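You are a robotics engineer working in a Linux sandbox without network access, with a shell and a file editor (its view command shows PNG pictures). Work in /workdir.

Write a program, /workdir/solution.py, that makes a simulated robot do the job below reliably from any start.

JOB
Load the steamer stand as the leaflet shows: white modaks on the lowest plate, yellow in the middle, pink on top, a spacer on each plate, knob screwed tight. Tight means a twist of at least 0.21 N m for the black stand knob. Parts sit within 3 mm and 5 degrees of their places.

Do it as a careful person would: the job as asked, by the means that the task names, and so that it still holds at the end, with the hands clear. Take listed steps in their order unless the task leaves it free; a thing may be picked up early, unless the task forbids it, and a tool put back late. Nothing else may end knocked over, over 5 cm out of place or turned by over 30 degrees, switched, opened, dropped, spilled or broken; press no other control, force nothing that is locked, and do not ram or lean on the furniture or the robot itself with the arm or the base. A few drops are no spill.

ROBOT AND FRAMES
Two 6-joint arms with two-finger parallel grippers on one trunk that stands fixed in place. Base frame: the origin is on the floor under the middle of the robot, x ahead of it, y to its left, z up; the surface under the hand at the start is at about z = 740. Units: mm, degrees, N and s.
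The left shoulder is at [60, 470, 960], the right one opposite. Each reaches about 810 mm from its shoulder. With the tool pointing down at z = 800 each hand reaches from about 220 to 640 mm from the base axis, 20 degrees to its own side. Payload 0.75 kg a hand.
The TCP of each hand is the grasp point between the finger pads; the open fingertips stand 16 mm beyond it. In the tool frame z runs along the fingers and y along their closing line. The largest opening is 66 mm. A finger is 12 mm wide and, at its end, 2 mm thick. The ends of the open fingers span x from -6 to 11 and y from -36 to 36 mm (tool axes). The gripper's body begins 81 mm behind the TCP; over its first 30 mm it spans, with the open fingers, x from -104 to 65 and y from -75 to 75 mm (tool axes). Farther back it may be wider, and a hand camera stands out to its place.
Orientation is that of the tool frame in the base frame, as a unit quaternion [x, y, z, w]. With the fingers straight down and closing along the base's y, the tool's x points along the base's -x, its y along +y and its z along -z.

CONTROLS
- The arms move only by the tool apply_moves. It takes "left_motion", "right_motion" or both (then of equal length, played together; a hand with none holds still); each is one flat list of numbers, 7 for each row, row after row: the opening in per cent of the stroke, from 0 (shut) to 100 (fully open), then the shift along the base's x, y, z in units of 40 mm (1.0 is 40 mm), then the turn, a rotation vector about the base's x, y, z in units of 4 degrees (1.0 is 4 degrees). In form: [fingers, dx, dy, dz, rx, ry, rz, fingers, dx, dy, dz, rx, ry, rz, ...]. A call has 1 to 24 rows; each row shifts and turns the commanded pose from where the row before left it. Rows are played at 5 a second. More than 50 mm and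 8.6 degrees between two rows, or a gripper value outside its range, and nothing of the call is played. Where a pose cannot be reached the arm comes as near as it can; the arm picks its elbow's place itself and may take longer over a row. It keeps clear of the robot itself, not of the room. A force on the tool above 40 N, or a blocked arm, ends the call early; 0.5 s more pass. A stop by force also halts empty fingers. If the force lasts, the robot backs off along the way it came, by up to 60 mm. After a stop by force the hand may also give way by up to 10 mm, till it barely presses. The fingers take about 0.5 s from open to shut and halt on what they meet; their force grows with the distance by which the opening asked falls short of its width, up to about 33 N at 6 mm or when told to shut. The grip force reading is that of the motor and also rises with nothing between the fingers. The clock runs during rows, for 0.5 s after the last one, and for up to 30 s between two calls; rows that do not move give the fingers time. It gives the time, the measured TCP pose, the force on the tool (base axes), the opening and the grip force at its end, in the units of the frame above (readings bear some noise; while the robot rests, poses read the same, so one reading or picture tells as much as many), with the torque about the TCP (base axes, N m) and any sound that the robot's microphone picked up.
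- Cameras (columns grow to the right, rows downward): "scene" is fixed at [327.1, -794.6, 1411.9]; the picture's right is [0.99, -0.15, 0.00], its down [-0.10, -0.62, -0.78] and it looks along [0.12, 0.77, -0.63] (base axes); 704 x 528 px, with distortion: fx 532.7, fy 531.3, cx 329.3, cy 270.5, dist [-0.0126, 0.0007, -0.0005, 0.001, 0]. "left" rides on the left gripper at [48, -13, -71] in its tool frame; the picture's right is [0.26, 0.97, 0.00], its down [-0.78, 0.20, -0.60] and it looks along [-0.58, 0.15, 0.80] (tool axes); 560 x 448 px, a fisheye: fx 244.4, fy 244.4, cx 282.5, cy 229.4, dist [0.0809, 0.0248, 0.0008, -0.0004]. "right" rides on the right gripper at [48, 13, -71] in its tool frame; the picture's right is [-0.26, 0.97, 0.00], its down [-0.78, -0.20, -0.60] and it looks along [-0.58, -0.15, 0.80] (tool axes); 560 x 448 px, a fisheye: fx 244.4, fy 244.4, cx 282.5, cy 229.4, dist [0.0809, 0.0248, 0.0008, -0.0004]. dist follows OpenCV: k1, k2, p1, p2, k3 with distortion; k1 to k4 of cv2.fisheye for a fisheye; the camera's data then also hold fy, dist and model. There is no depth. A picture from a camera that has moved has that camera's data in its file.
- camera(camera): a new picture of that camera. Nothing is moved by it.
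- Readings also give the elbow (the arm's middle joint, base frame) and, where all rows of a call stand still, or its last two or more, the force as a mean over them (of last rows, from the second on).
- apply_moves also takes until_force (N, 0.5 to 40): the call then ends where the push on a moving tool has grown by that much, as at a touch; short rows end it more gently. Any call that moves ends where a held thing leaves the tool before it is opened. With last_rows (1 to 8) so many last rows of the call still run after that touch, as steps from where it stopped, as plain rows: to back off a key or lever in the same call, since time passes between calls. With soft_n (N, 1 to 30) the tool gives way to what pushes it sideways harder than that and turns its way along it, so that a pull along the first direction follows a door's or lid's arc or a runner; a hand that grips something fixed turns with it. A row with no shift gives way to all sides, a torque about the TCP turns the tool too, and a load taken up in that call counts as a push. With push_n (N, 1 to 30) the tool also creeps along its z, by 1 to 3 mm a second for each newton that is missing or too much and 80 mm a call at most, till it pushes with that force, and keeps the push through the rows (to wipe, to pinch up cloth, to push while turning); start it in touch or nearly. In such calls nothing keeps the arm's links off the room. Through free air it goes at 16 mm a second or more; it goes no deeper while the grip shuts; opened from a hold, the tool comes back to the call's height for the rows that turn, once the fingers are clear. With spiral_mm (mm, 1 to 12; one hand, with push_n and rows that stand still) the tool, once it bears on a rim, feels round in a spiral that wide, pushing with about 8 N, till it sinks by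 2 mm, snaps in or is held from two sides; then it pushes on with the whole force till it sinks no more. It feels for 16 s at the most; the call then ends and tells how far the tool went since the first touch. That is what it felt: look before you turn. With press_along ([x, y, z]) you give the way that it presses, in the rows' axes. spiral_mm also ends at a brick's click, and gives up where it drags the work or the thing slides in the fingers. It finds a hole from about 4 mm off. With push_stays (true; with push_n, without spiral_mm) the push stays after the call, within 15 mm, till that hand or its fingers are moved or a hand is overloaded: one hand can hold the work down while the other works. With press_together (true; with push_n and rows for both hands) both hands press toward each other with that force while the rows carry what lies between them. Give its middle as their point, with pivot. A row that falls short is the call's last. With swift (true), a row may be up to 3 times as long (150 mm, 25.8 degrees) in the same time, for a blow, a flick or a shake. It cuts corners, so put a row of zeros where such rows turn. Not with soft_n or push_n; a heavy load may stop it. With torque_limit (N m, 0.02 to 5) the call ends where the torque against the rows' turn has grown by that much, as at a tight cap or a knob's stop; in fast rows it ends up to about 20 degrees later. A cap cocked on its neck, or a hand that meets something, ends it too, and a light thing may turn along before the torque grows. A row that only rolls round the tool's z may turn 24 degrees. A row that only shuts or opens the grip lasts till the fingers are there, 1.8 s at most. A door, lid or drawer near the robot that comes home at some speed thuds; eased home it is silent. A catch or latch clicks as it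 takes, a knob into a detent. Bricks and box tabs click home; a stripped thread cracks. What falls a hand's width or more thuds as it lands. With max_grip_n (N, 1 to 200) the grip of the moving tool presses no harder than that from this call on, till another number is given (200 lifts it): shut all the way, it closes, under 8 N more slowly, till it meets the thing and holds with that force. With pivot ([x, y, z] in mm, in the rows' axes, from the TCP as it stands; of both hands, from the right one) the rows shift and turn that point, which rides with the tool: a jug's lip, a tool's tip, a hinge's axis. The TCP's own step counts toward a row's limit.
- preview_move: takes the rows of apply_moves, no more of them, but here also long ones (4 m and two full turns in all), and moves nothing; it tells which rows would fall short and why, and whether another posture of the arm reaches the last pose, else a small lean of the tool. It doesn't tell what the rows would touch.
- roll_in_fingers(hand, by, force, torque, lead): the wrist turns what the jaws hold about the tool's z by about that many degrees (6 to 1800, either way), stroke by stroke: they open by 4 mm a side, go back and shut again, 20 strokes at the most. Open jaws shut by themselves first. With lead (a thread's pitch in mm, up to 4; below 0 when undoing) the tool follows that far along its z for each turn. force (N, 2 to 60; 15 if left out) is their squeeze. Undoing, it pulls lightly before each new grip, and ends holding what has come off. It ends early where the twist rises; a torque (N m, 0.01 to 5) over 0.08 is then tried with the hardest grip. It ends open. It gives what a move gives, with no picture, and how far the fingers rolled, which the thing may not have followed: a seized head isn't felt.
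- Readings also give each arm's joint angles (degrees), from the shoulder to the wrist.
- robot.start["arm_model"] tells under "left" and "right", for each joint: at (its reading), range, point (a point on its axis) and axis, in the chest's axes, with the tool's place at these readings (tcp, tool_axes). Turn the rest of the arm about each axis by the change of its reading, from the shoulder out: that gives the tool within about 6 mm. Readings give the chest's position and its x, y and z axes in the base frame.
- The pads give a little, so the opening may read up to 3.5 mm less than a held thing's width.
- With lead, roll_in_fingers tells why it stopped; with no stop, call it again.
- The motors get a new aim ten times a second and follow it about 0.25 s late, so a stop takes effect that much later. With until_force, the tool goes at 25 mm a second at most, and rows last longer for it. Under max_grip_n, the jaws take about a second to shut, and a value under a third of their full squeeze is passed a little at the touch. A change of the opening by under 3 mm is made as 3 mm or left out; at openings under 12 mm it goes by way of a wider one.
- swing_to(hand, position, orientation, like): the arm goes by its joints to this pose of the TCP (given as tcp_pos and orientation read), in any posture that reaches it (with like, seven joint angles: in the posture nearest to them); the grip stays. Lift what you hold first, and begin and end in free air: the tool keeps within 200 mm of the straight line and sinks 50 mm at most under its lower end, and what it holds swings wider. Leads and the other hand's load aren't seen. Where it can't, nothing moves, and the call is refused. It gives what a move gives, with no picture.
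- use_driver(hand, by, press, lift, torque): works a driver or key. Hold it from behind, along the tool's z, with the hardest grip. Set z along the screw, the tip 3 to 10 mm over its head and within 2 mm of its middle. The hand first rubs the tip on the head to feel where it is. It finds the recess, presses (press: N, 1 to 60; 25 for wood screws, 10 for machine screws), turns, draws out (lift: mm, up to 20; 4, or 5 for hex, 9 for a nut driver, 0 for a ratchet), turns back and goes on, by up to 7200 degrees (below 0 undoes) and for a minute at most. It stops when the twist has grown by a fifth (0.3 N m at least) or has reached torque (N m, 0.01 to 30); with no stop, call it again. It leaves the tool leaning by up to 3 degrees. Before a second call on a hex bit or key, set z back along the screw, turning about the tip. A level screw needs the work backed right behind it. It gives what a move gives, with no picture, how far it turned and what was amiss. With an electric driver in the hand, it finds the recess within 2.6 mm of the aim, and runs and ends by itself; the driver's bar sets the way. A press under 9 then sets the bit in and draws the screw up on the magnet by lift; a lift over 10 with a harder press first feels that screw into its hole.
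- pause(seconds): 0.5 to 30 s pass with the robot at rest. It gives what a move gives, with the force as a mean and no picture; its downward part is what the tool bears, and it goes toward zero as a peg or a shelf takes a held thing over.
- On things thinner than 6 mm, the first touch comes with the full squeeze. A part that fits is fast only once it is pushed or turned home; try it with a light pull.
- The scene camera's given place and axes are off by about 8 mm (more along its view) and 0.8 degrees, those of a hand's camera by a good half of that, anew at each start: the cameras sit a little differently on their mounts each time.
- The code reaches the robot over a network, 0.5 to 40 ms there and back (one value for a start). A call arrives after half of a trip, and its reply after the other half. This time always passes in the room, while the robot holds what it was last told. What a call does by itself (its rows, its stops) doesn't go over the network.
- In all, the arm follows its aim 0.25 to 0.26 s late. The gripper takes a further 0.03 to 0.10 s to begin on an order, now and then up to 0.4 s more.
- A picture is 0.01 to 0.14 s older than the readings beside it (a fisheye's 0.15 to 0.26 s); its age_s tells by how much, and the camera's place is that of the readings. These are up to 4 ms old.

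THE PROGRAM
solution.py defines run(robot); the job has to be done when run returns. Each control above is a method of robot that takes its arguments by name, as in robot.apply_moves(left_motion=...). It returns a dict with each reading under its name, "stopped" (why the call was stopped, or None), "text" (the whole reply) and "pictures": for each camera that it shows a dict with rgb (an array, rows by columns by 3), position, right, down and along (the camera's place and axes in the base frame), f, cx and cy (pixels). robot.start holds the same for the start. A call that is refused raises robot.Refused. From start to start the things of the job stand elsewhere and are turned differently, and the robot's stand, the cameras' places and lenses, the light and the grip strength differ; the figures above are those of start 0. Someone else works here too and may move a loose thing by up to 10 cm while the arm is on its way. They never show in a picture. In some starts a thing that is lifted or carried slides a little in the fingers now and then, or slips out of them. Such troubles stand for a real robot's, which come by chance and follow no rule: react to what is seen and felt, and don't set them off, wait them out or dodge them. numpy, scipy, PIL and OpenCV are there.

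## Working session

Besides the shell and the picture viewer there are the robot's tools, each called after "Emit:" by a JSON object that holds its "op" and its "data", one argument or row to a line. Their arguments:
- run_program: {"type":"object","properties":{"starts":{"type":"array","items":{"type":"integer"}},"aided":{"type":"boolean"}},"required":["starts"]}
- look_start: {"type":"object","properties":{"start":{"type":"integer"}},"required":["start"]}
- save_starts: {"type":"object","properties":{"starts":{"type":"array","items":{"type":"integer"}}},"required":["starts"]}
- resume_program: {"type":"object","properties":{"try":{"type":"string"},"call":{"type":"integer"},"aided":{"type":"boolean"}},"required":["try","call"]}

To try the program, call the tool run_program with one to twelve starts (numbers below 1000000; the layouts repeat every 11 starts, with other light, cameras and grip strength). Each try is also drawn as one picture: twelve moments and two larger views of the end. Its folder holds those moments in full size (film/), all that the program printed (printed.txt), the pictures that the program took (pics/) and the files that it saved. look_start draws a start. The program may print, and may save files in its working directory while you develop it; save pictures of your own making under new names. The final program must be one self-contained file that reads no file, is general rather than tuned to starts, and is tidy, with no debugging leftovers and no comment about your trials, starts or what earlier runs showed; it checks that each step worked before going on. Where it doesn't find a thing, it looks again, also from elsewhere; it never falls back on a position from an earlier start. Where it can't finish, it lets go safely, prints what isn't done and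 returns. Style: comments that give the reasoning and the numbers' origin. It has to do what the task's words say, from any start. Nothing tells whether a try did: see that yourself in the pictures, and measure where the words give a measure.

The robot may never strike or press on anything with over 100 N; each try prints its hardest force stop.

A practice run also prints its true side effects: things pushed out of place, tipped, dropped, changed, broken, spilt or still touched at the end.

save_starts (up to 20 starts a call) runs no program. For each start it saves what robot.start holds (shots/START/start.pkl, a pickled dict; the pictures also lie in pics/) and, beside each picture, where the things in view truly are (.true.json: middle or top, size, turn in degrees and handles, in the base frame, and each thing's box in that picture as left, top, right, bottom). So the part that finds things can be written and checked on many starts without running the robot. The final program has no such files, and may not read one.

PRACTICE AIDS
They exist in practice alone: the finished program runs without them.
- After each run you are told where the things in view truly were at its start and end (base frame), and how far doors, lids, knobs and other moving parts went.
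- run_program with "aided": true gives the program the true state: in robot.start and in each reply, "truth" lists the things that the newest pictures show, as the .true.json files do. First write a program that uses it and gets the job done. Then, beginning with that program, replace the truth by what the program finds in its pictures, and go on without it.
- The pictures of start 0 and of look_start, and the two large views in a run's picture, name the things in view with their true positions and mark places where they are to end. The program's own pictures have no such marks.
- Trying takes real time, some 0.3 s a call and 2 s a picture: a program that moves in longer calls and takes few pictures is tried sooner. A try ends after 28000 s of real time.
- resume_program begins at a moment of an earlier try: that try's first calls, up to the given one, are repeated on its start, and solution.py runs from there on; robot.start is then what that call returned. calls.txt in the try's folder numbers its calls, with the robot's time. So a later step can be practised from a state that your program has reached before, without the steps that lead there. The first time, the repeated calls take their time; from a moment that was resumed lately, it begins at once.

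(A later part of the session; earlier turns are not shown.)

```bash
cd /workdir; cat src/a_geom.py src/c_view.py
```

```text
"""Loads the modak steamer stand.

The leaflet's order is: plate, spacer and four modaks on each of three levels (white, yellow,
pink), then the knob. The left hand threads plates, spacers and knob on the rod; the right hand
sets the modaks in their cups and screws the knob tight. All places are measured with the hand
cameras, after both arms have been calibrated on the plates. Each step is checked by sight or
feel, and taken up again after a mishap. Units are mm, degrees, N and N m.
"""

import contextlib
import functools
import heapq
import itertools
import time

import cv2
import numpy as np
from scipy.linalg import block_diag
from scipy.ndimage import map_coordinates
from scipy.optimize import linear_sum_assignment
from scipy.spatial.transform import Rotation

DEG = np.pi / 180
UP = np.array([0., 0., 1.])
TABLE = 740.
TRUNK_FRONT, TRUNK_TOP = 215., 855.   # the robot's own base beside the table, with 15 mm to spare


class Trouble(Exception):
    """A step that cannot be finished; the text says why."""


# ---------------------------------------------------------------- geometry

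def rx(a):
    c, s = np.cos(a * DEG), np.sin(a * DEG)
    return np.array([[1, 0, 0], [0, c, -s], [0, s, c]])


def ry(a):
    c, s = np.cos(a * DEG), np.sin(a * DEG)
    return np.array([[c, 0, s], [0, 1, 0], [-s, 0, c]])


def rz(a):
    c, s = np.cos(a * DEG), np.sin(a * DEG)
    return np.array([[c, -s, 0], [s, c, 0], [0, 0, 1]])


def turn(vector):
    """The matrix of a rotation vector in degrees."""
    return cv2.Rodrigues(np.asarray(vector, float) * DEG)[0]


def rotvec(R):
    return Rotation.from_matrix(R).as_rotvec(degrees=True)


def skew(v):
    return np.array([[0, -v[2], v[1]], [v[2], 0, -v[0]], [-v[1], v[0], 0]])


def norm(v):
    return np.linalg.norm(v, axis=-1)


def unit(v):
    return v / np.maximum(norm(v), 1e-9)[..., None]


def wrap(angle, period=360.):
    return (angle + period / 2) % period - period / 2


def bearing(v):
    return np.arctan2(v[1], v[0]) / DEG


def toward(heading):
    return rz(heading)[:, 0]


def lean(R):
    """How far a thing's axis is off the vertical, in degrees."""
    return np.arccos(np.clip(R[2, 2], -1, 1)) / DEG


def at_height(p, z):
    return np.array([p[0], p[1], z], float)


def pointing(heading, tilt, roll=0.):
    """Tool orientation: fingers down, their tips swung out by tilt toward heading."""
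    return rz(heading) @ ry(180 - tilt) @ rz(roll)


def ring(radius, z, n):
    a = np.arange(n) * 2 * np.pi / n
    return np.column_stack([radius * np.cos(a), radius * np.sin(a), np.full(n, float(z))])


# -------------------------------------------------------------- kinematics
# Link lengths and ranges are those of robot.start["arm_model"]. The left arm's
# first, fourth and sixth joints count the other way round.

SHOULDER = {'left': np.array([60., 470., 960.]), 'right': np.array([60., -470., 960.])}
JOINT_SIGN = {'left': np.array([-1, 1, 1, -1, 1, -1.]), 'right': np.ones(6)}
UPPER_ARM, FOREARM, HAND = np.array([59.55, 0., 300.]), 300., 199.8
WRIST_TO_TOOL = np.array([[0, 0, 1], [0, 1, 0], [-1, 0, 0.]])
JOINT_LOW = np.array([-175, -104, 2, -175, -105, -175.])
JOINT_HIGH = np.array([175, 70, 178, 175, 126, 175.])


def chain(side, q):
    """TCP, tool axes, and a point and the axis of each joint, for an ideal arm."""
    R1 = rz(q[0])
    R2 = R1 @ ry(q[1])
    R3 = R2 @ ry(q[2] - 90)
    R4 = R3 @ rx(q[3])
    R5 = R4 @ ry(q[4])
    shoulder = SHOULDER[side]
    elbow = shoulder + R2 @ UPPER_ARM
    wrist = elbow + R3[:, 0] * FOREARM
    return (wrist + R5[:, 0] * HAND, R5 @ rx(q[5]) @ WRIST_TO_TOOL,
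            np.array([shoulder, shoulder, elbow, wrist, wrist, wrist]),
            np.array([UP, R1[:, 1], R1[:, 1], R3[:, 0], R4[:, 1], R5[:, 0]]))


def jacobian(points, axes, at):
    """Shift of the point at (mm) and turn (degrees) for a degree about each axis."""
    return np.vstack([np.cross(axes, at - points).T * DEG, axes.T])


def ideal_joints(side, p, R):
    """Joint angles of an ideal arm for a tool pose, elbow up and wrist bent down; or None."""
    w = p - R[:, 2] * HAND - SHOULDER[side]
    upper = norm(UPPER_ARM)
    c = (w @ w - upper ** 2 - FOREARM ** 2) / (2 * upper * FOREARM)
    if abs(c) > 1:
        return None
    bend, crank = np.arccos(c), np.arctan2(UPPER_ARM[0], UPPER_ARM[2])
    rise = np.arctan2(FOREARM * np.sin(bend), upper + FOREARM * c)
    q1, q2, q3 = bearing(w), (np.arctan2(norm(w[:2]), w[2]) - rise - crank) / DEG, (bend + crank) / DEG
    M = (rz(q1) @ ry(q2 + q3 - 90)).T @ R @ WRIST_TO_TOOL.T
    return np.array([q1, q2, q3, np.arctan2(M[1, 0], -M[2, 0]) / DEG,
                     np.arccos(np.clip(M[0, 0], -1, 1)) / DEG, np.arctan2(M[0, 1], M[0, 2]) / DEG])


def read_joints(side, reply):
    """Joint readings come in tenths of a degree; the TCP and elbow readings sharpen them."""
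    q = np.array(reply[side + '_joint angles'])[[0, 1, 3, 4, 5, 6]] * JOINT_SIGN[side]
    p, R, points, axes = chain(side, q)
    J = jacobian(points, axes, p)
    read_R = Rotation.from_quat(reply[side + '_orientation']).as_matrix()
    rows = [J[:3] / .1, J[3:] / .05, jacobian(points, axes, points[2])[:3] * [1, 1, 0, 0, 0, 0] / .1,
            np.eye(6) / .035]
    gaps = [(reply[side + '_tcp_pos'] - p) / .1, rotvec(read_R @ R.T) / .05,
            (reply[side + '_elbow'] - points[2]) / .1, np.zeros(6)]
    return q + np.linalg.lstsq(np.vstack(rows), np.concatenate(gaps), rcond=None)[0]


class Build:
    """One arm as it really is: x holds the zero errors of its six joints, the shift and tilt of
    its mount, and the shift and turn of its camera on the hand."""

    # Spread of these errors: the hand lies 2 to 6 degrees and a centimetre or two off its
    # readings, the camera about 5 mm and half a degree off its given place.
    SPREAD = np.array([1.5, 1.5, 2, 3, 3, 3, 10, 10, 8, .4, .4, 4, 4, 4, .5, .5, .5])

    def __init__(self, side, start):
        self.side = side
        self.x = np.zeros(len(self.SPREAD))
        p, R = chain(side, read_joints(side, start))[:2]
        picture = start['pictures'][side]
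        self.lens_p = (picture['position'] - p) @ R
        self.lens_R = R.T @ picture_axes(picture)
        self.balance = np.ones(3)   # the camera's colour gains, set from its first view of the table

    def base(self):
        tilt = turn([*self.x[9:11], 0])
        return SHOULDER[self.side] + self.x[6:9] - tilt @ SHOULDER[self.side], tilt

    def chain(self, q):
        p, R, points, axes = chain(self.side, q + self.x[:6])
        shift, tilt = self.base()
        return tilt @ p + shift, tilt @ R, points @ tilt.T + shift, axes @ tilt.T

    def tool(self, q):
        return self.chain(q)[:2]

    def joints(self, p, R):
        """The readings at which the tool truly has this pose, or None."""
        shift, tilt = self.base()
        q = ideal_joints(self.side, (p - shift) @ tilt, tilt.T @ R)
        return None if q is None else q - self.x[:6]

    def lens(self):
        """The camera's pose in the tool frame."""
        return self.lens_p + self.x[11:14], turn(self.x[14:17]) @ self.lens_R

    def camera(self, q):
        """The camera's pose in the room, and how it shifts and turns with each entry of x."""
        p, R, points, axes = self.chain(q)
        lens_p, lens_R = self.lens()
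        eye = p + R @ lens_p
        J = np.zeros((6, len(self.x)))
        J[:, :6] = jacobian(points, axes, eye)
        J[:3, 6:9] = np.eye(3)
        J[:, 9:11] = jacobian(points[:2], np.eye(3)[:2], eye)
        J[:3, 11:14] = J[3:, 14:17] = R
        return eye, R @ lens_R, J


def picture_axes(picture):
    axes = np.column_stack([picture['right'], picture['down'], picture['along']])
    return Rotation.from_matrix(axes).as_matrix()


# ------------------------------------------------------------------ pictures

def blur(image, sigma):
    return cv2.GaussianBlur(image, (0, 0), sigma)


def ramp(x, nought, one):
    return np.clip((x - nought) / (one - nought), 0, 1)


def tints(rgb):
    """log(R/G) and log(B/G), which light and shade leave alone."""
    return (np.log((rgb[..., k] + 4) / (rgb[..., 1] + 4)) for k in (0, 2))


def sample(image, uv):
    return map_coordinates(image, [uv[..., 1], uv[..., 0]], order=1, mode='nearest')


def pixels(image, uv):
    """Like sample, for a grid of places and any number of channels."""
    return cv2.remap(image, uv.astype(np.float32), None, cv2.INTER_LINEAR, borderMode=cv2.BORDER_REPLICATE)


def white_balance(view):
    """The gains that rid a camera of its colour cast and of being dim or bright. The bluest part of
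    the table ahead of it is bare, and is given the colour that it has for an average camera."""
    places = np.array([[x, view.p[1] + y, TABLE] for x in range(280, 680, 8) for y in range(-240, 240, 8)])
    rgb = pixels(blur(view.rgb, 1.5), view.project(places[view.shows(places)])[None])[0]
    red, blue = tints(rgb)
    return np.array([111., 134., 151.]) / np.median(rgb[blue - red > np.percentile(blue - red, 80) - .08], 0)


def peak_offset(before, peak, after):
    """Where between three samples the parabola through them has its top."""
    return np.clip(.5 * (before - after) / np.minimum(before - 2 * peak + after, -1e-9), -.5, .5)


class View:
    """A fisheye picture of a hand camera, with the joint readings at which it was taken."""

    def __init__(self, picture, build, q, opening):
        self.build, self.q, self.opening = build, q, opening
        self.rgb = (picture['rgb'] * build.balance).astype(np.float32)
        self.gray = self.rgb.mean(2)
        self.focal = np.array([picture['f'], picture['fy']])
        self.centre = np.array([picture['cx'], picture['cy']])
        self.dist = np.array(picture['dist'])
        self.place()

    def place(self):
        self.p, self.R = self.build.camera(self.q)[:2]

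    def colours(self):
        """For each colour a map from 0 to 1. They go by the tints, which are for the table -.17 and
        .11, leaf -.4 and -1, white and steel 0 and -.12, yellow .25 and -1.4, pink .65 and .2, brass
        .15 and -.8. Where the red is burnt out, there is more of it than the picture shows."""
        rgb = blur(self.rgb, .7)
        red, blue = tints(rgb)
        red += ramp(rgb[..., 0] / self.build.balance[0], 235, 250) * np.maximum(.2 - red, 0)
        table = ramp(blue - red, 0, .2) * ramp(rgb[..., 2], 30, 50)
        light = rgb.max(2) / float(np.median(np.r_[rgb[..., 2][table > .9], np.full(3000, 140)]))
        brass = ramp(red, -.2, .03) * ramp(blue, -.2, -.55)
        return {'table': table,
                'leaf': ramp(red, -.1, -.3) * ramp(blue, -.25, -.7),
                'white': (ramp(red, -.3, -.06) * ramp(red, .45, .2) * ramp(red - blue, -.15, .08)
                          * ramp(blue, -.85, -.5) * ramp(light, .4, .6)),
                'yellow': ramp(red, -.2, .05) * ramp(blue, -.4, -1),
                'pink': ramp(red, .15, .38) * ramp(blue, -.7, -.3),
                'brass': brass,
                'black': ramp(light, .85, .5) * ramp(blue, -.55, -.25) * (1 - table * ramp(light, .3, .55))}

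    def ground(self, kind):
        """What a loose part stands on: the table, or for a modak the tray's leaf as well."""
        return self.colours['table'] + (kind in MODAKS) * self.colours['leaf']

    def project(self, X):
        X = (X - self.p) @ self.R
        r = np.hypot(X[..., 0], X[..., 1]) + 1e-9
        angle = np.arctan2(r, X[..., 2])
        radius = angle * np.polyval([*self.dist[::-1], 1], np.minimum(angle, 1.6) ** 2)
        return X[..., :2] * (radius / r)[..., None] * self.focal + self.centre

    def edge(self, points, along, out):
        """Pixels of points on an edge, and the edge's normals in the picture on the side of out."""
        uv = self.project(points)
        normal = unit((self.project(points + .1 * along) - uv)[:, ::-1] * [1, -1])
        return uv, normal * np.sign(((self.project(points + .1 * out) - uv) * normal).sum(1))[:, None]

    def shows(self, points):
        """Whether points lie in the lens's circle and are not behind a finger."""
        uv, (p, R), eye = self.project(points), self.build.tool(self.q), self.build.lens()[0]
        rays = (points - p) @ R - eye
        steps = np.minimum(np.arange(16, 125, 2.), norm(rays)[..., None] - 2)
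        x, y, z = np.moveaxis(eye + unit(rays)[..., None, :] * steps[..., None], -1, 0)
        y, back = np.abs(y) - self.opening / 2, 16 - z
        wedge = (back > -1) & (y < 4 + .42 * back) & (x > -3.5 - .35 * back) & (x < 10 + .17 * back)
        knuckle = (y < 28) & (np.hypot(x - 11.5, back - 70) < 17.5)
        hidden = ((wedge | knuckle) & (y > .1 * back - .7) | (back > 95) & (x < 22)).any(-1)
        return (~hidden & np.all((uv > 4) & (uv < np.array(self.gray.shape[::-1]) - 5), -1)
                & (norm((uv - self.centre) / self.focal) < 1.12))

    def warp(self, image, points):
        return cv2.remap(image, self.project(points).astype(np.float32), None, cv2.INTER_LINEAR)

    def plan(self, image, xs, ys, z):
        """The image as seen from straight above, if all in it lay at height z."""
        return self.warp(image, np.stack([*np.meshgrid(xs, ys), np.full((len(ys), len(xs)), z)], -1))


def find_edges(cue, uv, outward, reach):
    """Looks along each normal for the steepest fall of the cue, or in a colour picture for the
    steepest change; gives the places and the falls."""
    s = np.arange(-reach - 1.5, reach + 1.6, .5)
    profile = pixels(cue, uv[:, None] + outward[:, None] * s[:, None])
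    fall = profile[:, :-4] - profile[:, 4:]
    fall = norm(fall) if fall.ndim == 3 else fall
    i, k = np.arange(len(uv)), 1 + (fall[:, 1:-1] * (1 - .3 * (s[3:-3] / reach) ** 2)).argmax(1)
    offset = s[k + 2] + .5 * peak_offset(fall[i, k - 1], fall[i, k], fall[i, k + 1])
    is_peak = (fall[i, k] >= fall[i, k - 1]) & (fall[i, k] >= fall[i, k + 1])
    return uv + outward * offset[:, None], fall[i, k] * is_peak


def peaks(score, least, width):
    """Row and column of each local top of a map, the highest first."""
    found = np.argwhere((score > least) & (score == cv2.dilate(score, np.ones((width, width)))))
    return found[np.argsort(-score[tuple(found.T)])]


class Fit:
    """A thing's pose as one view shows it, kept in the camera's frame. good tells which of the
    matches agree with it."""

    def __init__(self, view, p, R, covariance, good):
        self.view, self.good, self.doubt = view, good, 1.
        self.local_p, self.local_R = (p - view.p) @ view.R, view.R.T @ R
        axes = np.kron(np.eye(2), view.R)
        self.covariance = axes.T @ covariance @ axes

    def pose(self):
        self.view.place()
        return self.view.p + self.view.R @ self.local_p, self.view.R @ self.local_R

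    def in_tool(self):
        lens_p, lens_R = self.view.build.lens()
        return lens_p + lens_R @ self.local_p, lens_R @ self.local_R

    def scatter(self):
        """The pose's covariance in the room's axes."""
< truncated lines 369-476 >
...8, 0), (40, 0), (52, 0), (72, 0), (64, 6.875), (64, -6.875))])


def silhouette(view, kind, p, R, n=64):
    """Points round a part's outline (its own frame), their pixels and outward normals. In a flat
    view the top of a spacer or knob is a glaring sliver; the near rim of its side then shows best."""
    cloud, eye = kind.cloud, (view.p - p) @ R
    near_rim = kind in (SPACER, KNOB) and eye[2] - kind.height < .25 * norm(eye[:2])
    if near_rim:
        cloud = cloud[norm(cloud[:, :2]) > kind.radius - 1]
    rays = cloud - eye
    ahead = unit(rays.mean(0))
    flat = rays @ np.linalg.svd(ahead[None])[2][1:].T / (rays @ ahead)[:, None]
    loop = cv2.convexHull(flat.astype(np.float32), returnPoints=False)[:, 0]
    loop = np.r_[loop, loop[0]]
    length = np.r_[0, np.cumsum(norm(np.diff(flat[loop], axis=0)))]
    if near_rim:
        back = unit(at_height(eye, 0))
        cloud = cloud - 2 * np.outer(np.minimum(cloud @ back, 0) * (cloud[:, 2] > kind.middle[2]), back)
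    points, onward = (np.column_stack([np.interp((np.arange(n) + shift) / n * length[-1], length, c)
                                       for c in cloud[loop].T]) for shift in (.5, .7))
    return points, *view.edge(points @ R.T + p, (onward - points) @ R.T, (points - kind.middle) @ R.T)


def trial_shifts(prior, reach, pitch):
    """A grid in the plane in which a thing's place is least known."""
    t = np.linspace(-reach, reach, 2 * int(reach / pitch) + 1)
    return np.array(list(itertools.product(t, t))) @ np.linalg.eigh(prior[:3, :3])[1][:, 1:].T


def rate(fit, kind):
    """Notes on a fit: seen, how much of the outline is in view; free, how much of that has bare
    ground outside; fill, how much inside has the right colour. The shade under the robot's base
    leaves no colours to judge by."""
    view, (p, R) = fit.view, fit.pose()
    points, uv, outward = silhouette(view, kind, p, R)
    outer = points @ R.T + p
    inner = np.vstack([kind.middle + (points - kind.middle) * k for k in (.4, .8)]) @ R.T + p
    step = 2.5 + 2 * view.focal[0] / norm(p - view.p)

    def mean(image, uv, points):
        return np.average(sample(image, uv), weights=view.shows(points) * (points[:, 0] > TRUNK_FRONT) + 1e-6)

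    fit.seen = view.shows(outer).mean()
    fit.free = mean(view.ground(kind), uv + outward * step, outer)
    fit.fill = mean(view.colours[kind.colour], view.project(inner), inner)


def fit_solid(view, kind, p, R, prior, reach):
    """Fits a part's outline, which may be reach mm off. It is first tried as a whole all round,
    so that no stray edge catches it. share is how much of it fits."""
    cue, scale = view.colours[kind.colour], view.focal[0] / norm(p + R @ kind.middle - view.p)
    sigma = .45 + kind.rough * scale
    points, _, outward = silhouette(view, kind, p, R)
    shown = view.shows(points @ R.T + p)
    if shown.sum() < 8:
        return None
    shifts = trial_shifts(prior, reach, 1.2 / max(scale, 1))
    uv, step = view.project(points[shown] @ R.T + p + shifts[:, None]), outward[shown] * (1 + sigma)
    inside, outside = (pixels(view.rgb, uv + way * step) for way in (-1, 1))
    own, beyond = (pixels(cue, uv + 1.5 * way * step) for way in (-1, 1))
    contrast = np.minimum(norm(np.log((inside + 10) / (outside + 10))) / .5, 1)
    score = (own * contrast + (own - beyond) / 2).mean(1) - .05 * (norm(shifts) / reach) ** 2

    def match(p, R, reach):
        points, uv, outward = silhouette(view, kind, p, R)
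        found, fall = find_edges(view.rgb, uv, outward, reach)
        ok = view.shows(points @ R.T + p) & (fall > 12) & (sample(cue, found - (2.5 + scale) * outward) > .4)
        return points[ok], outward[ok], found[ok], np.full(ok.sum(), sigma)

    fit = align(view, p, R, prior, match, np.array([2.5, 2, 1.5, 1]) + sigma, .3 + sigma / 2, shifts[score.argmax()])
    if fit:
        rate(fit, kind)
        fit.share = fit.good.sum() / max(fit.seen * len(points), 1)
    return fit


def fit_modak(view, kind, p, R, prior, reach, squeeze):
    """Fits a modak's ridges in a close view, to about 0.2 mm. They are first tried at all turns
    and places within reach mm. squeeze is the matrix by which the fingers deform it."""
    scale, shade = view.focal[0] / norm(p + kind.middle - view.p), np.log(blur(view.rgb, .6) + 10)
    points, along = RIDGES.reshape(-1, 3), unit(np.gradient(RIDGES, axis=0)).reshape(-1, 3)

    def ridges(p, R):
        # A ridge shows where the ray to the camera misses the body, whose pleats are a fifth deep.
        A = squeeze @ R
        rays = unit(np.linalg.solve(A, view.p - p) - points)[:, None] * np.arange(1.5, 36, 1.5)[:, None]
        x, y, z = np.moveaxis(points[:, None] + rays, -1, 0)
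        body = np.interp(z, RIDGE_HEIGHTS, RIDGE_RADII, 0, 0) * (1 - .2 * np.abs(np.sin(5.5 * np.arctan2(y, x))))
        ok = (np.hypot(x, y) > body).all(1) & view.shows(points @ A.T + p)
        return points[ok] @ A.T @ R, *view.edge(points[ok] @ A.T + p, along[ok] @ A.T, UP + np.cross(UP, points[ok]))

    shifts, trials = trial_shifts(prior, reach, .6), []
    for turned in (R @ rz(360 / 11 * k / 12) for k in range(12)):
        shown, _, normal = ridges(p, turned)
        if len(shown) < 25:
            return None
        uv, step = view.project(shown @ turned.T + p + shifts[:, None]), normal * max(1, scale / 2)
        contrast = np.sqrt(np.minimum(norm(pixels(shade, uv + step) - pixels(shade, uv - step)), .5))
        own = np.maximum(*(pixels(view.colours[kind.colour], uv + 1.5 * way * step) for way in (-1, 1)))
        score = (contrast * (.5 + own / 2)).mean(1)
        trials.append((score.max(), turned, shifts[score.argmax()]))
    _, turned, shift = max(trials, key=lambda trial: trial[0])

    def match(p, R, reach):
        shown, uv, normal = ridges(p, R)
        found, fall = find_edges(shade, uv, normal, reach)
        ok = fall > .04
        return shown[ok], normal[ok], found[ok], np.hypot(.25 + .08 * scale, .04 / fall[ok])

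    fit = align(view, p, turned, prior, match, (2.5, 2, 1.5, 1.5), shift=shift)
    if fit:
        rate(fit, kind)
        fit.share = fit.good.sum() / max(len(ridges(*fit.pose())[0]), 1)
    return fit


def spots(view, kind, around, radius, pitch=2.5):
    """Places where a patch of the part's colour and size stands free."""
    size, z = kind.radius + kind.height / 5, kind.floor + kind.height / 2
    t = np.arange(-int(size / pitch) - 5, int(size / pitch) + 6) * pitch
    r = np.hypot(t, t[:, None])
    disc, rim = r < .9 * kind.radius, (r > size + 2) & (r < size + 12)
    xs, ys = (np.arange(c - radius - t[-1], c + radius + t[-1], pitch) for c in around[:2])
    score = cv2.filter2D(view.plan(view.colours[kind.colour], xs, ys, z), -1,
                         (disc / disc.sum() - rim / rim.sum()).astype(np.float32))
    places = [np.array([xs[i], ys[j], kind.floor]) for j, i in peaks(score, .4, len(t) // 2)]
    return [p for p in places if norm(p[:2] - around[:2]) < radius and view.shows(p + kind.middle)]


def plate_candidates(view, around, radius, heights, pitch=4.):
    """Places where four green spots stand round a bare middle: the fourth harmonic of the green
    on a ring finds them at any turn, and its phase is that turn."""
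    X, Y = np.meshgrid(*[np.arange(-92, 93, pitch)] * 2)
    r, a = np.hypot(X, Y), np.arctan2(Y, X)
    cups = norm(np.stack([X, Y], -1)[:, :, None] - CUPS[:, :2]).min(-1) < CUP_RADIUS
    band, bare = (r > 30) & (r < 70), (r < 24) | (r > 78) & (r < 92)
    wave = band * np.exp(4j * a) / np.sum(cups * band * np.cos(4 * a))
    xs, ys = (np.arange(c - radius - 92, c + radius + 93, pitch) for c in around[:2])
    found, best = [], []
    for z in heights:
        plan = view.plan(view.colours['leaf'], xs, ys, z + PLATE_FACE + CUP_RIM)
        real, imaginary, stray = (cv2.filter2D(plan, -1, kernel.astype(np.float32))
                                  for kernel in (wave.real, wave.imag, bare / bare.sum()))
        score = np.hypot(real, imaginary) - 2 * stray
        found += [(score[j, i], np.array([xs[i], ys[j], z]), rz(bearing([real[j, i], imaginary[j, i]]) / 4))
                  for j, i in peaks(score, .4, 21)]
    for _, p, R in sorted(found, key=lambda item: -item[0]):
        if norm(p[:2] - around[:2]) < radius and all(
                norm(unit(p - view.p) - unit(other - view.p)) * norm(p - view.p) > 40 for other, _ in best):
            best.append((p, R))
    return best


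def open_holes(view, p, R):
    """The holes that a view can show: not too flat, and not behind the hub or a cup's ring."""
    rays = unit((view.p - p) @ R - HOLES)
    way = HOLES + rays / np.maximum(rays[:, 2:], .01) * np.arange(1., 17)[:, None, None]
    ring_gap, hub_gap = norm(way[:3, :, None, :2] - CUPS[:, :2]).min((0, 2)), norm(way[..., :2]).min(0)
    return HOLES[(rays[:, 2] > .15) & (ring_gap > CUP_RADIUS + 2) & (hub_gap > 11) & view.shows(HOLES @ R.T + p)]


def find_holes(view, p, R, reach):
    """Each hole is sought in a patch of the plate's own plane, where it is a dark 3 mm spot from
    any side, up to reach pixels or half as many mm off. Gives the holes found, their pixels and
    the uncertainty of these."""
    t = np.arange(-7, 7.1, .5)
    patch = np.stack([*np.meshgrid(t, t), np.zeros((len(t), len(t)))], -1)
    holes = open_holes(view, p, R)
    if not len(holes):
        return []
    uv = view.project((holes[:, None, None] + patch) @ R.T + p)
    gray = cv2.remap(view.gray, uv.reshape(-1, len(t), 2).astype(np.float32), None,
                     cv2.INTER_CUBIC).reshape(uv.shape[:3])
    fine, wide = (np.exp(-.5 * ((t[:, None] - t) / sigma) ** 2) for sigma in (1., 2.2))
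    fine, wide = (G @ gray @ G.T / np.outer(G.sum(1), G.sum(1)) for G in (fine, wide))
    darks, mid, found = (wide - fine) / (wide + 10), len(t) // 2, []
    for hole, dark, shade, at in zip(holes, darks, gray, uv):
        near = (norm(at - at[mid, mid]) < reach + .5) & (norm(patch) < 4) | (norm(patch) < reach / 2)
        j, i = np.unravel_index(np.where(near, dark, -1).argmax(), dark.shape)
        around = shade[np.abs(norm(patch - patch[j, i]) - 3.2) < .3]
        if (dark[j, i] >= max(.012, dark[j - 1:j + 2, i - 1:i + 2].max())
                and around.min() > max(min(.6 * around.max(), 1.25 * shade[j, i]), 20)):
            shift = .5 * np.array([peak_offset(*dark[j, i - 1:i + 2]), peak_offset(*dark[j - 1:j + 2, i]), 0])
            size = norm(at[mid, mid + 1] - at[mid, mid]) + norm(at[mid + 1, mid] - at[mid, mid])
            found.append((hole, view.project(R @ (hole + patch[j, i] + shift) + p),
                          np.hypot(.12 + .004 / dark[j, i], .1 * size)))
    return found


def fit_plate(view, p, R, prior, reach=10., by_cups=True):
    """The cups' outlines, which may be reach pixels off, bring the model close; the holes, found
    to 0.2 px, make it exact. holes counts those that fit. In a flat view the steel rings mirror
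    the leaves and mislead; from a good guess the holes alone then do better."""
    green, radial = view.colours['leaf'], np.tile(ring(1, 0, 36), (4, 1))
    rims, holes = np.repeat(CUPS, 36, 0) + CUP_RIM * UP + CUP_RADIUS * radial, []

    def match(p, R, reach):
        uv, outward = view.edge(rims @ R.T + p, np.cross(UP, radial) @ R.T, radial @ R.T)
        found, fall = find_edges(green, uv, outward, reach)
        ok = (view.shows(rims @ R.T + p) & (fall > .15) & (sample(green, found - 2 * outward) > .5)
              & (sample(view.gray, found + 2.5 * outward) > 40) & (by_cups or reach < 4))
        holes[:] = find_holes(view, p, R, reach) if reach < 4 or not by_cups else []
        blurred = .4 + .4 * view.focal[0] / norm(rims[ok] @ R.T + p - view.p)
        points = [rims[ok]] + [[hole, hole] for hole, _, _ in holes]
        direction = [outward[ok]] + [np.eye(2)] * len(holes)
        found = [found[ok]] + [[spot, spot] for _, spot, _ in holes]
        sigma = [blurred * (1 if by_cups and len(holes) < 5 else 5)] + [[s, s] for _, _, s in holes]
        return np.vstack(points), np.vstack(direction), np.vstack(found), np.concatenate(sigma)

    fit = align(view, p, R, prior, match, (reach, max(reach * .6, 4), max(reach * .3, 4), 3.5, 2.5, 2, 1.5))
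    if fit:
        fit.holes = fit.good[len(fit.good) - 2 * len(holes):].reshape(-1, 2).all(1).sum()
    return fit


def seek_plate(view, p, R, reach=30):
    """The pose within reach mm and degrees at which a plate's holes lie on the darkest spots.
    This finds a plate again whose cups are covered."""
    t = np.arange(-reach - 75, reach + 75.1, .5)
    gray = view.plan(view.gray, p[0] + t, p[1] + t, p[2] + PLATE_FACE)
    fine, wide = blur(gray, 2), blur(gray, 4.4)
    dark, n, trials = np.clip((wide - fine) / (wide + 10), 0, .03), 4 * reach + 1, []
    for swing in range(-reach, reach + 1):
        score = sum(dark[j:j + n, i:i + n] for i, j in np.rint(2 * (HOLES @ R.T @ rz(-swing) + 75)[:, :2]).astype(int))
        trials.append((score.max(), swing, *np.unravel_index(score.argmax(), score.shape)))
    _, swing, j, i = max(trials)
    return p + [i / 2 - reach, j / 2 - reach, 0], rz(swing) @ R


def detect(view, kind, radius=400.):
    """Fits of all parts of a kind that stand free within radius of the place under the camera."""
    if kind is PLATE:
        fits = [fit_plate(view, p, R, spread(20, 20, 2, 1, 1, 10))
                for p, R in plate_candidates(view, view.p, radius, [TABLE])]
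        return [fit for fit in fits if fit and fit.holes >= 8]
    fits = [fit_solid(view, kind, p, np.eye(3), spread(10, 10, 1, .1, .1, .1), 14)
            for p in spots(view, kind, view.p, radius)]
    # The least seen, share, free and fill. The tray's rim may border on half of a modak.
    least = (.7, .5, .55, .75) if kind in MODAKS else (.6, .27, .7, .9 if kind is STAND else .65)
    return [fit for fit in fits if fit and np.all(np.array([fit.seen, fit.share, fit.free, fit.fill]) > least)]


def sight_post(view, p, radius, low, high, reach=10., pitch=.2):
    """Shifts p sideways, by up to reach mm, to where the axis of an upright cylinder shows; or
    None. The rod's chrome takes any colour, so it is told by two long edges its width apart."""
    across = np.cross(UP, unit(at_height(p - view.p, 0)))
    s, width = np.arange(-reach - radius, reach + radius, pitch), round(2 * radius / pitch)
    axis = at_height(p, 0) + np.arange(low, high, .7)[:, None] * UP
    rows = axis[view.shows(axis + (radius + 2) * across) & view.shows(axis - (radius + 2) * across)]
    if len(rows) < 8:
        return None
    strip = cv2.GaussianBlur(view.warp(view.rgb, rows[:, None] + s[:, None] * across), (0, 0), 1.2, sigmaY=3)
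    edges = np.sqrt(norm(np.gradient(strip, axis=1))).mean(0) ** 2
    score = np.sqrt(edges[:-width] * edges[width:])
    k = 1 + score[1:-1].argmax()
    if score[k] < 1.3 * score[np.abs(np.arange(len(score)) - k) > 1.5 / pitch].max(initial=0):
        return None
    return p + across * (s[k] + radius + pitch * peak_offset(*score[k - 1:k + 2]))
```

```bash
cd /workdir; sed -n '148,270p' src/c_view.py
```

```text
        lens_p, lens_R = self.view.build.lens()
        return lens_p + lens_R @ self.local_p, lens_R @ self.local_R

    def scatter(self):
        """The pose's covariance in the room's axes."""
        axes = np.kron(np.eye(2), self.view.R)
        return axes @ self.covariance @ axes.T


def spread(*deviations, axes=np.eye(3)):
    """The covariance of a pose: mm along and degrees about the given axes."""
    axes = np.kron(np.eye(2), axes)
    return axes @ np.diag(np.square(deviations, dtype=float)) @ axes.T


def align(view, p, R, prior, match, reaches, swell=1e-3, shift=0.):
    """Shifts and turns a model till it lies on the picture.

    match(p, R, reach) gives model points, for each a direction in the picture, the pixel where
    it was found and that pixel's uncertainty. prior is the covariance of the given pose. Blur
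    may swell or shrink a whole outline by about swell pixels; that is fitted too, lest it pass
    for a change of distance. The search begins at the given pose plus shift.
    """
    p0, R0, prior, grown = p, R, np.linalg.inv(block_diag(prior, swell ** 2)), 0.
    p = p + shift
    for reach in reaches:
        points, direction, found, sigma = match(p, R, reach)
        if len(points) < 8:
            return None
        for _ in range(3):
            arms = points @ R.T
            uv = view.project(p + arms)
            slope = np.column_stack([((view.project(p + arms + .01 * e) - uv) * direction).sum(1) / .01
                                     for e in np.eye(3)])
            J = np.column_stack([slope, np.cross(arms, slope) * DEG, np.ones(len(uv))]) / sigma[:, None]
            gap = ((found - uv) * direction).sum(1) - grown
            weight = 1 / (1 + (gap / np.maximum(1.5 * sigma, reach / 3)) ** 2)
            information = J.T @ (J * weight[:, None]) + prior
            step = np.linalg.solve(information, J.T @ (weight * gap / sigma)
                                   + prior @ np.r_[p0 - p, rotvec(R0 @ R.T), -grown])
            p, R, grown = p + step[:3], turn(step[3:6]) @ R, grown + step[6]
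    return Fit(view, p, R, np.linalg.inv(information)[:6, :6], np.abs(gap) < 2 * sigma)


# ------------------------------------------------------------------- fingers
# Three edges of the finger on the +y side, with the jaws shut, as triangulated from pictures at
# several openings: first point, last point and a direction that leads into the finger.

FINGER_EDGES = np.array([[[8.6, 3.9, 13], [13.5, 13.6, -10], [-1, 0, 0]],
                         [[-2.9, .7, 13], [-11, 3, -10], [.3, 1, 0]],
                         [[0, .45, 16], [6, .45, 16], [0, 1, -.5]]])


def fit_fingers(views):
    """The tool's pose in its own camera. In the mean of several pictures the dark fingers stand
    out against a room that averages to grey."""
    view, gray = views[-1], blur(np.mean([view.gray for view in views], 0), .5)
    share = np.linspace(0, 1, 14)[:, None, None]
    first, last, inward = FINGER_EDGES.transpose(1, 0, 2)
    points, along, inward = (np.vstack([part, part * [1, -1, 1]]) for part in (
        (first + share * (last - first) + [0, view.opening / 2, 0]).reshape(-1, 3),
        np.tile(unit(last - first), (len(share), 1)), np.tile(inward, (len(share), 1))))

    def match(p, R, reach):
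        uv, outward = view.edge(points @ R.T + p, along @ R.T, -inward @ R.T)
        found, fall = find_edges(-gray, uv, outward, reach)
        ok = fall > 12
        return points[ok], outward[ok], found[ok], np.full(ok.sum(), .4)

    view.place()
    p, R = view.build.tool(view.q)
    outward = view.edge(points @ R.T + p, along @ R.T, -inward @ R.T)[1]
    shifts = np.array(list(itertools.product(np.arange(-14, 14.1, 1.75), repeat=3)))
    uv = view.project(points @ R.T + p + shifts[:, None])
    contrast = np.minimum(sample(gray, uv + 3 * outward) - sample(gray, uv - 3 * outward), 50).mean(1)
    fit = align(view, p + shifts[contrast.argmax()], R, spread(8, 8, 8, .5, .5, .5), match, (5, 3, 2, 1.5))
    return fit if fit and fit.good.sum() > .6 * len(points) else None


# --------------------------------------------------------------------- parts
# Every part is round about its own z, with its origin in the middle of its underside. Outlines
# are (radius, height) pairs, measured in close pictures; steps are the columns that cover it.

class Kind:
    def __init__(self, name, colour, outline, steps, floor=TABLE, rough=.15):
        self.name, self.colour, self.steps, self.floor, self.rough = name, colour, steps, floor, rough
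        self.radius, self.height = np.max(outline, 0)
        self.middle = UP * self.height / 2
        self.cloud = np.vstack([ring(r, z, 48) for r, z in outline])
        self.underside = np.vstack([ring(r, 0, int(r / 2) + 1) for r in np.arange(self.radius, 0, -12)])


ROD_RADIUS, ROD_TOP, BOSS_TOP, TRAY_FLOOR = 4., TABLE + 200, TABLE + 30, TABLE + 5
MODAK_OUTLINE = [(12.5, 0), (15, 2), (17, 5), (18.4, 9), (18.8, 14), (18.2, 19), (16.5, 23.5), (1.2, 40)]
MODAKS = [Kind(colour + ' modak', colour, MODAK_OUTLINE, [(20, 23), (13, 32), (6, 40)], TRAY_FLOOR, .4)
          for colour in ('white', 'yellow', 'pink')]
PLATE = Kind('plate', 'leaf', [(81, 0), (81, 7), (10.5, 20)], [(81, 8), (11, 20)])
SPACER = Kind('spacer', 'brass', [(11, 0), (11, 32)], [(11, 32)])
KNOB = Kind('knob', 'black', [(16, 0), (16.4, 2), (16.4, 21), (16, 23.9), (14, 26)], [(17, 26)])
STAND = Kind('stand', 'white', [(69.5, 7.5)], [(70, 15), (18, 30), (ROD_RADIUS, 200)])
KINDS = [PLATE, STAND, SPACER, KNOB, *MODAKS]

# That outline is a modak's mean one. Eleven ridges stand out of it, here at every 2 mm of height.
RIDGE_HEIGHTS = np.arange(3, 39, 2.)
RIDGE_RADII = np.array([18.2, 19.4, 19.9, 20.1, 20.2, 20.2, 20.1, 19.8, 19.2, 18.3, 17.1, 15.5, 13.6, 11.3, 8.9,
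                        6.6, 4.9, 3.4])
RIDGES = np.array([ring(r, z, 11) for r, z in zip(RIDGE_RADII, RIDGE_HEIGHTS)])

# A plate's x runs through one of its four leaf-lined cups; between them lie rows of steam holes.
PLATE_FACE, CUP_RADIUS, CUP_RIM = 4., 21.9, 3.2
CUPS = ring(50., PLATE_FACE, 4)
HOLES = np.array([r * toward(45 + 90 * k + side) + PLATE_FACE * UP for k in range(4)
                  for r, side in ((28, 0), (40, 0), (52, 0), (72, 0), (64, 6.875), (64, -6.875))])


def silhouette(view, kind, p, R, n=64):
    """Points round a part's outline (its own frame), their pixels and outward normals. In a flat
    view the top of a spacer or knob is a glaring sliver; the near rim of its side then shows best."""
    cloud, eye = kind.cloud, (view.p - p) @ R
    near_rim = kind in (SPACER, KNOB) and eye[2] - kind.height < .25 * norm(eye[:2])
    if near_rim:
        cloud = cloud[norm(cloud[:, :2]) > kind.radius - 1]
    rays = cloud - eye
```

```bash
cd /workdir; cat src/e_plan.py src/h_run.py; sed -n '290,350p' src/g_job.py
```

```text
# ------------------------------------------------------------------ planning
# Obstacles are upright columns (x, y, radius, top); the hand is a cloud of points.

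def box_points(x, y, z, pitch=12.):
    """Points on the faces of a box, given by its three spans."""
    axes = [np.linspace(low, high, int(np.ceil((high - low) / pitch)) + 1) for low, high in (x, y, z)]
    grid = np.stack(np.meshgrid(*axes), -1).reshape(-1, 3)
    return grid[np.any((grid == grid.min(0)) | (grid == grid.max(0)), 1)]


def finger_points():
    """The finger on the +y side with the jaws shut: a wedge that widens and thickens from its tip."""
    points = []
    for back in (0, 5, 10, 16, 23, 31, 40, 50, 60, 70, 82, 94):
        across = np.linspace(max(-2.5 - .35 * back, -30), 9 + .22 * back, 2 + back // 14)
        points += [(x, y, 16 - back) for x in across
                   for y in np.linspace(.1 * back, min(2.5 + .42 * back, 27), 2 + back // 40)]
    return np.array(points)


def hand_points(side):
    """Rail, motor, wrist, the housing on the -x side and the fisheye on its stalk (tool frame)."""
    right = np.vstack([box_points((-21, 21), (-76, 76), (-105, -80)),
                       *(ring(31, z, 16) for z in range(-93, -147, -13)),
                       box_points((-33, 33), (-33, 33), (-230, -146), 22),
                       box_points((-106, -32), (-22, 22), (-146, -101), 15),
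                       box_points((43, 66), (0, 26), (-100, -77)),
                       box_points((20, 40), (7, 19), (-106, -88)),
                       box_points((20, 34), (-12, 7), (-106, -93))])
    return right if side == 'right' else right * [1, -1, 1]


FINGER, HANDS = finger_points(), {side: hand_points(side) for side in SHOULDER}


def hand_shape(side, opening, carried=()):
    finger = FINGER + [0, opening / 2, 0]
    return np.vstack([HANDS[side], finger, finger * [1, -1, 1], np.reshape(carried, (-1, 3))])


def gap(points, columns):
    """The least distance from the points to the columns and the robot's base, up to 40 mm."""
    least = np.maximum(points[:, 0] - TRUNK_FRONT, points[:, 2] - TRUNK_TOP).min()
    columns = np.reshape(columns, (-1, 4))
    low, high, reach = points.min(0), points.max(0), columns[:, 2:3] + 40
    near = columns[np.all((columns[:, :2] + reach > low[:2]) & (columns[:, :2] - reach < high[:2]), 1)
                   & (columns[:, 3] + 40 > low[2])]
    if len(near):
        x, y, z = points[points[:, 2] < near[:, 3].max() + 40].T[:, :, None]
        out, over = np.hypot(x - near[:, 0], y - near[:, 1]) - near[:, 2], z - near[:, 3]
        least = np.where((out > 0) & (over > 0), np.hypot(out, over), np.maximum(out, over)).min(initial=least)
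    return min(least, 40.)


def strain(q):
    """How bad a posture is: nought for an easy one, one at the edge of what works. Near full
    stretch friction reads as a large force, a straight wrist cannot be steered, and folded up
    the arm meets its own base."""
    if q is None:
        return np.inf
    excess = [(60 - q[2]) / 24, (q[2] - 130) / 18, (q[1] - 60) / 9.5, (28 - q[4]) / 22, (q[4] - 108) / 14,
              (abs(q[3]) - 145) / 23, (abs(q[5]) - 145) / 23]
    return max(0, *excess) ** 2


def hardship(arm, p, R, rise, shape, columns):
    """How bad it is to come straight down by rise to a pose: one is the edge of what works, be
    it by strain or by coming within 4 mm of something."""
    cost = max(strain(arm.build.joints(p + z * UP, R)) for z in np.linspace(0, rise, 2 + int(rise / 70)))
    return cost if cost > 1 else cost + (max(0, 16 - gap(shape @ R.T + p, columns)) / 12) ** 2


def route(arm, goal, columns, shape, margin=22.):
    """Joint waypoints to the goal that keep hand and forearm clear: the shortest way through
    places above the start and the goal and through postures with the arm drawn in."""
    def room(q):
        p, R, points, axes = arm.build.chain(q)
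        forearm = np.linspace(points[2], points[3], 12)[:, None] + np.outer([-30, 0, 30], axes[1]) - 40 * UP
        cloud = np.vstack([shape @ R.T + p, *forearm])
        return min(gap(cloud, columns), cloud[:, 2].min() - TABLE)

    def lifted(q):
        """Postures above q and to its sides, drawn in toward the shoulder where the arm is too short."""
        p, R = arm.build.tool(q)
        inward = unit(at_height(SHOULDER[arm.side] - p, 0))
        for z, aside in itertools.product((830, 900, 985, 1030), (0, -45, 45)):
            for back in (0, 25, 50, 90) if z > p[2] + 20 else ():
                above = arm.build.joints(at_height(p, z) + back * inward + aside * np.cross(UP, inward), R)
                if strain(above) < 1.5 and np.abs(above - q).max() < 150:
                    yield above
                    break

    def clear(a, b):
        # Close to its ends the way may be as tight as they are.
        for q in np.linspace(a, b, int(np.abs((b - a) / [1, 1, 1.5, 4, 3, 5]).max()) + 2)[1:]:
            p = arm.build.tool(q)[0]
            if room(q) < min(margin, *(least - 2 + norm(p - end) / 6 for end, least in ends)):
                return False
        return True

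    ends = [(arm.build.tool(q)[0], room(q)) for q in (arm.q, goal)]
    drawn_in = [np.r_[swing, bend, q[3:]] for q in (arm.q, goal) for bend in ((0, 90), (-25, 105))
                for swing in (arm.q[0], goal[0], 0)]
    nodes = [goal, arm.q, *lifted(arm.q), *lifted(goal), *drawn_in]
    length = norm((np.array(nodes)[:, None] - nodes) * [8, 8, 6, 2, 3, 1]) + 10
    queue, reached = [(0., 0., [1, 1])], set()
    while queue:
        _, so_far, way = heapq.heappop(queue)
        if way[-1] in reached or not clear(nodes[way[-2]], nodes[way[-1]]):
            continue
        if way[-1] == 0:
            return [nodes[k] for k in way[1:]]
        reached.add(way[-1])
        for k, more in enumerate(length[way[-1]]):
            heapq.heappush(queue, (so_far + more + length[k, 0], so_far + more, way + [k]))
    if margin > 12:
        return route(arm, goal, columns, shape, margin - 7)
    raise Trouble(f'the {arm.side} arm finds no free way')


def run(robot):
    job = Job(robot)
    steps = list(job.steps())
    for done, (name, step, *arguments) in enumerate(steps):
        try:
            job.attempt(step, *arguments)
        except Trouble as trouble:
            job.give_up()
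            print(f'Stopped at {name}: {trouble}.')
            print('Not done:', ', '.join(left[0] for left in steps[done:]))
            return
    print('The stand is loaded and its knob is tight.')
            lead += .7 * (goal - stand.p)
            arm.line(*pose(goal + lead), 8, free=False)
        arm.payload = 0.
        arm.line(*pose(stand.p), 5, free=False)
        arm.fingers(66)
        arm.line(pose(stand.p, 50)[0] + 50 * UP)
        self.park(arm)

    def count(self, kind):
        return sum(thing.kind is kind for thing in self.loaded)

    def seat(self):
        """The height at which the next part comes to rest on the rod."""
        return BOSS_TOP + sum(thing.kind.height for thing in self.loaded if thing.kind not in MODAKS)

    def sight_rod(self, view):
        """A point in line with the rod, or None. Above the last spacer too little of the rod shows to
        pick it out of the background, so that spacer leads the way."""
        p, seat = self.all(STAND)[0].p, self.seat()
        if seat < ROD_TOP - 20:
            return sight_post(view, p, ROD_RADIUS, max(seat + 4, ROD_TOP - 80), ROD_TOP - 1.5)
        p = sight_post(view, p, SPACER.radius, seat - 30, seat - 2)
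        return p if p is None else sight_post(view, p, ROD_RADIUS, seat + 6, ROD_TOP, 1.2)

    def rod_views(self, R):
        """Places to both sides of the rod for the left hand, turned as for threading."""
        ahead, top = unit(at_height(R[:, 2], 0)), at_height(self.all(STAND)[0].p, ROD_TOP + 35)
        return [top + side * np.cross(UP, ahead) - back * ahead
                for side, back in ((35, 10), (0, 10), (-35, 10), (-20, 30), (20, 30))]

    def locate_rod(self, R):
        """Where the rod stands. Three lines of sight that fan out have to meet; after further views
        they may miss each other by a little more."""
        arm, stand, lines = self.left, self.all(STAND)[0], []
        for place, allowed in zip(self.rod_views(R), (0, 0, .6, .6, .9)):
            self.go(arm, place, R, 15)
            view = arm.look()
            p = self.sight_rod(view)
            if p is not None:
                normal = np.cross(UP, unit(at_height(p - view.p, 0)))
                lines.append([*normal[:2], normal @ p])
            for n in range(len(lines), 2, -1):
                for some in map(np.array, itertools.combinations(lines, n)):
                    crossing, _, _, fan = np.linalg.lstsq(some[:, :2], some[:, 2], rcond=None)
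                    if fan[1] > .25 and np.abs(some @ [*crossing, -1]).max() < allowed:
                        stand.p = at_height(crossing, TABLE)
                        return stand.p
        raise Trouble('the rod is not where it was')

    def enter(self, arm, rod, R):
        """Sets the held part on the rod's tip. Pictures tell distances worst along the line of sight,
        so further tries shift along it. Only what has begun to sink is pushed hard: on the tip's
        flat a part skids off, or tips over in the fingers and so merely seems to sink."""
        entered = KNOB_REST + 3.5 if arm.held.kind is KNOB else ROD_TOP - 14
        self.check_hold(arm)
        for shift in -.5, -2.2, 1.3, -3.8, 3, -.5, -2.2, 1.3:
            aim = at_height(rod, ROD_TOP + 3.5) + shift * unit(at_height(R[:, 2], 0))
            arm.line(*self.holding(arm, aim + .5 * UP, R), 8)
            arm.settle(*self.holding(arm, aim, R), (.5, 1.5, .8, 3), arm.hold[0], 10)
            arm.sink(9)
            for depth, wiggle, begun in (9, .6, np.inf), (14, .6, ROD_TOP - 4), (24, 1.5, ROD_TOP - 4):
```

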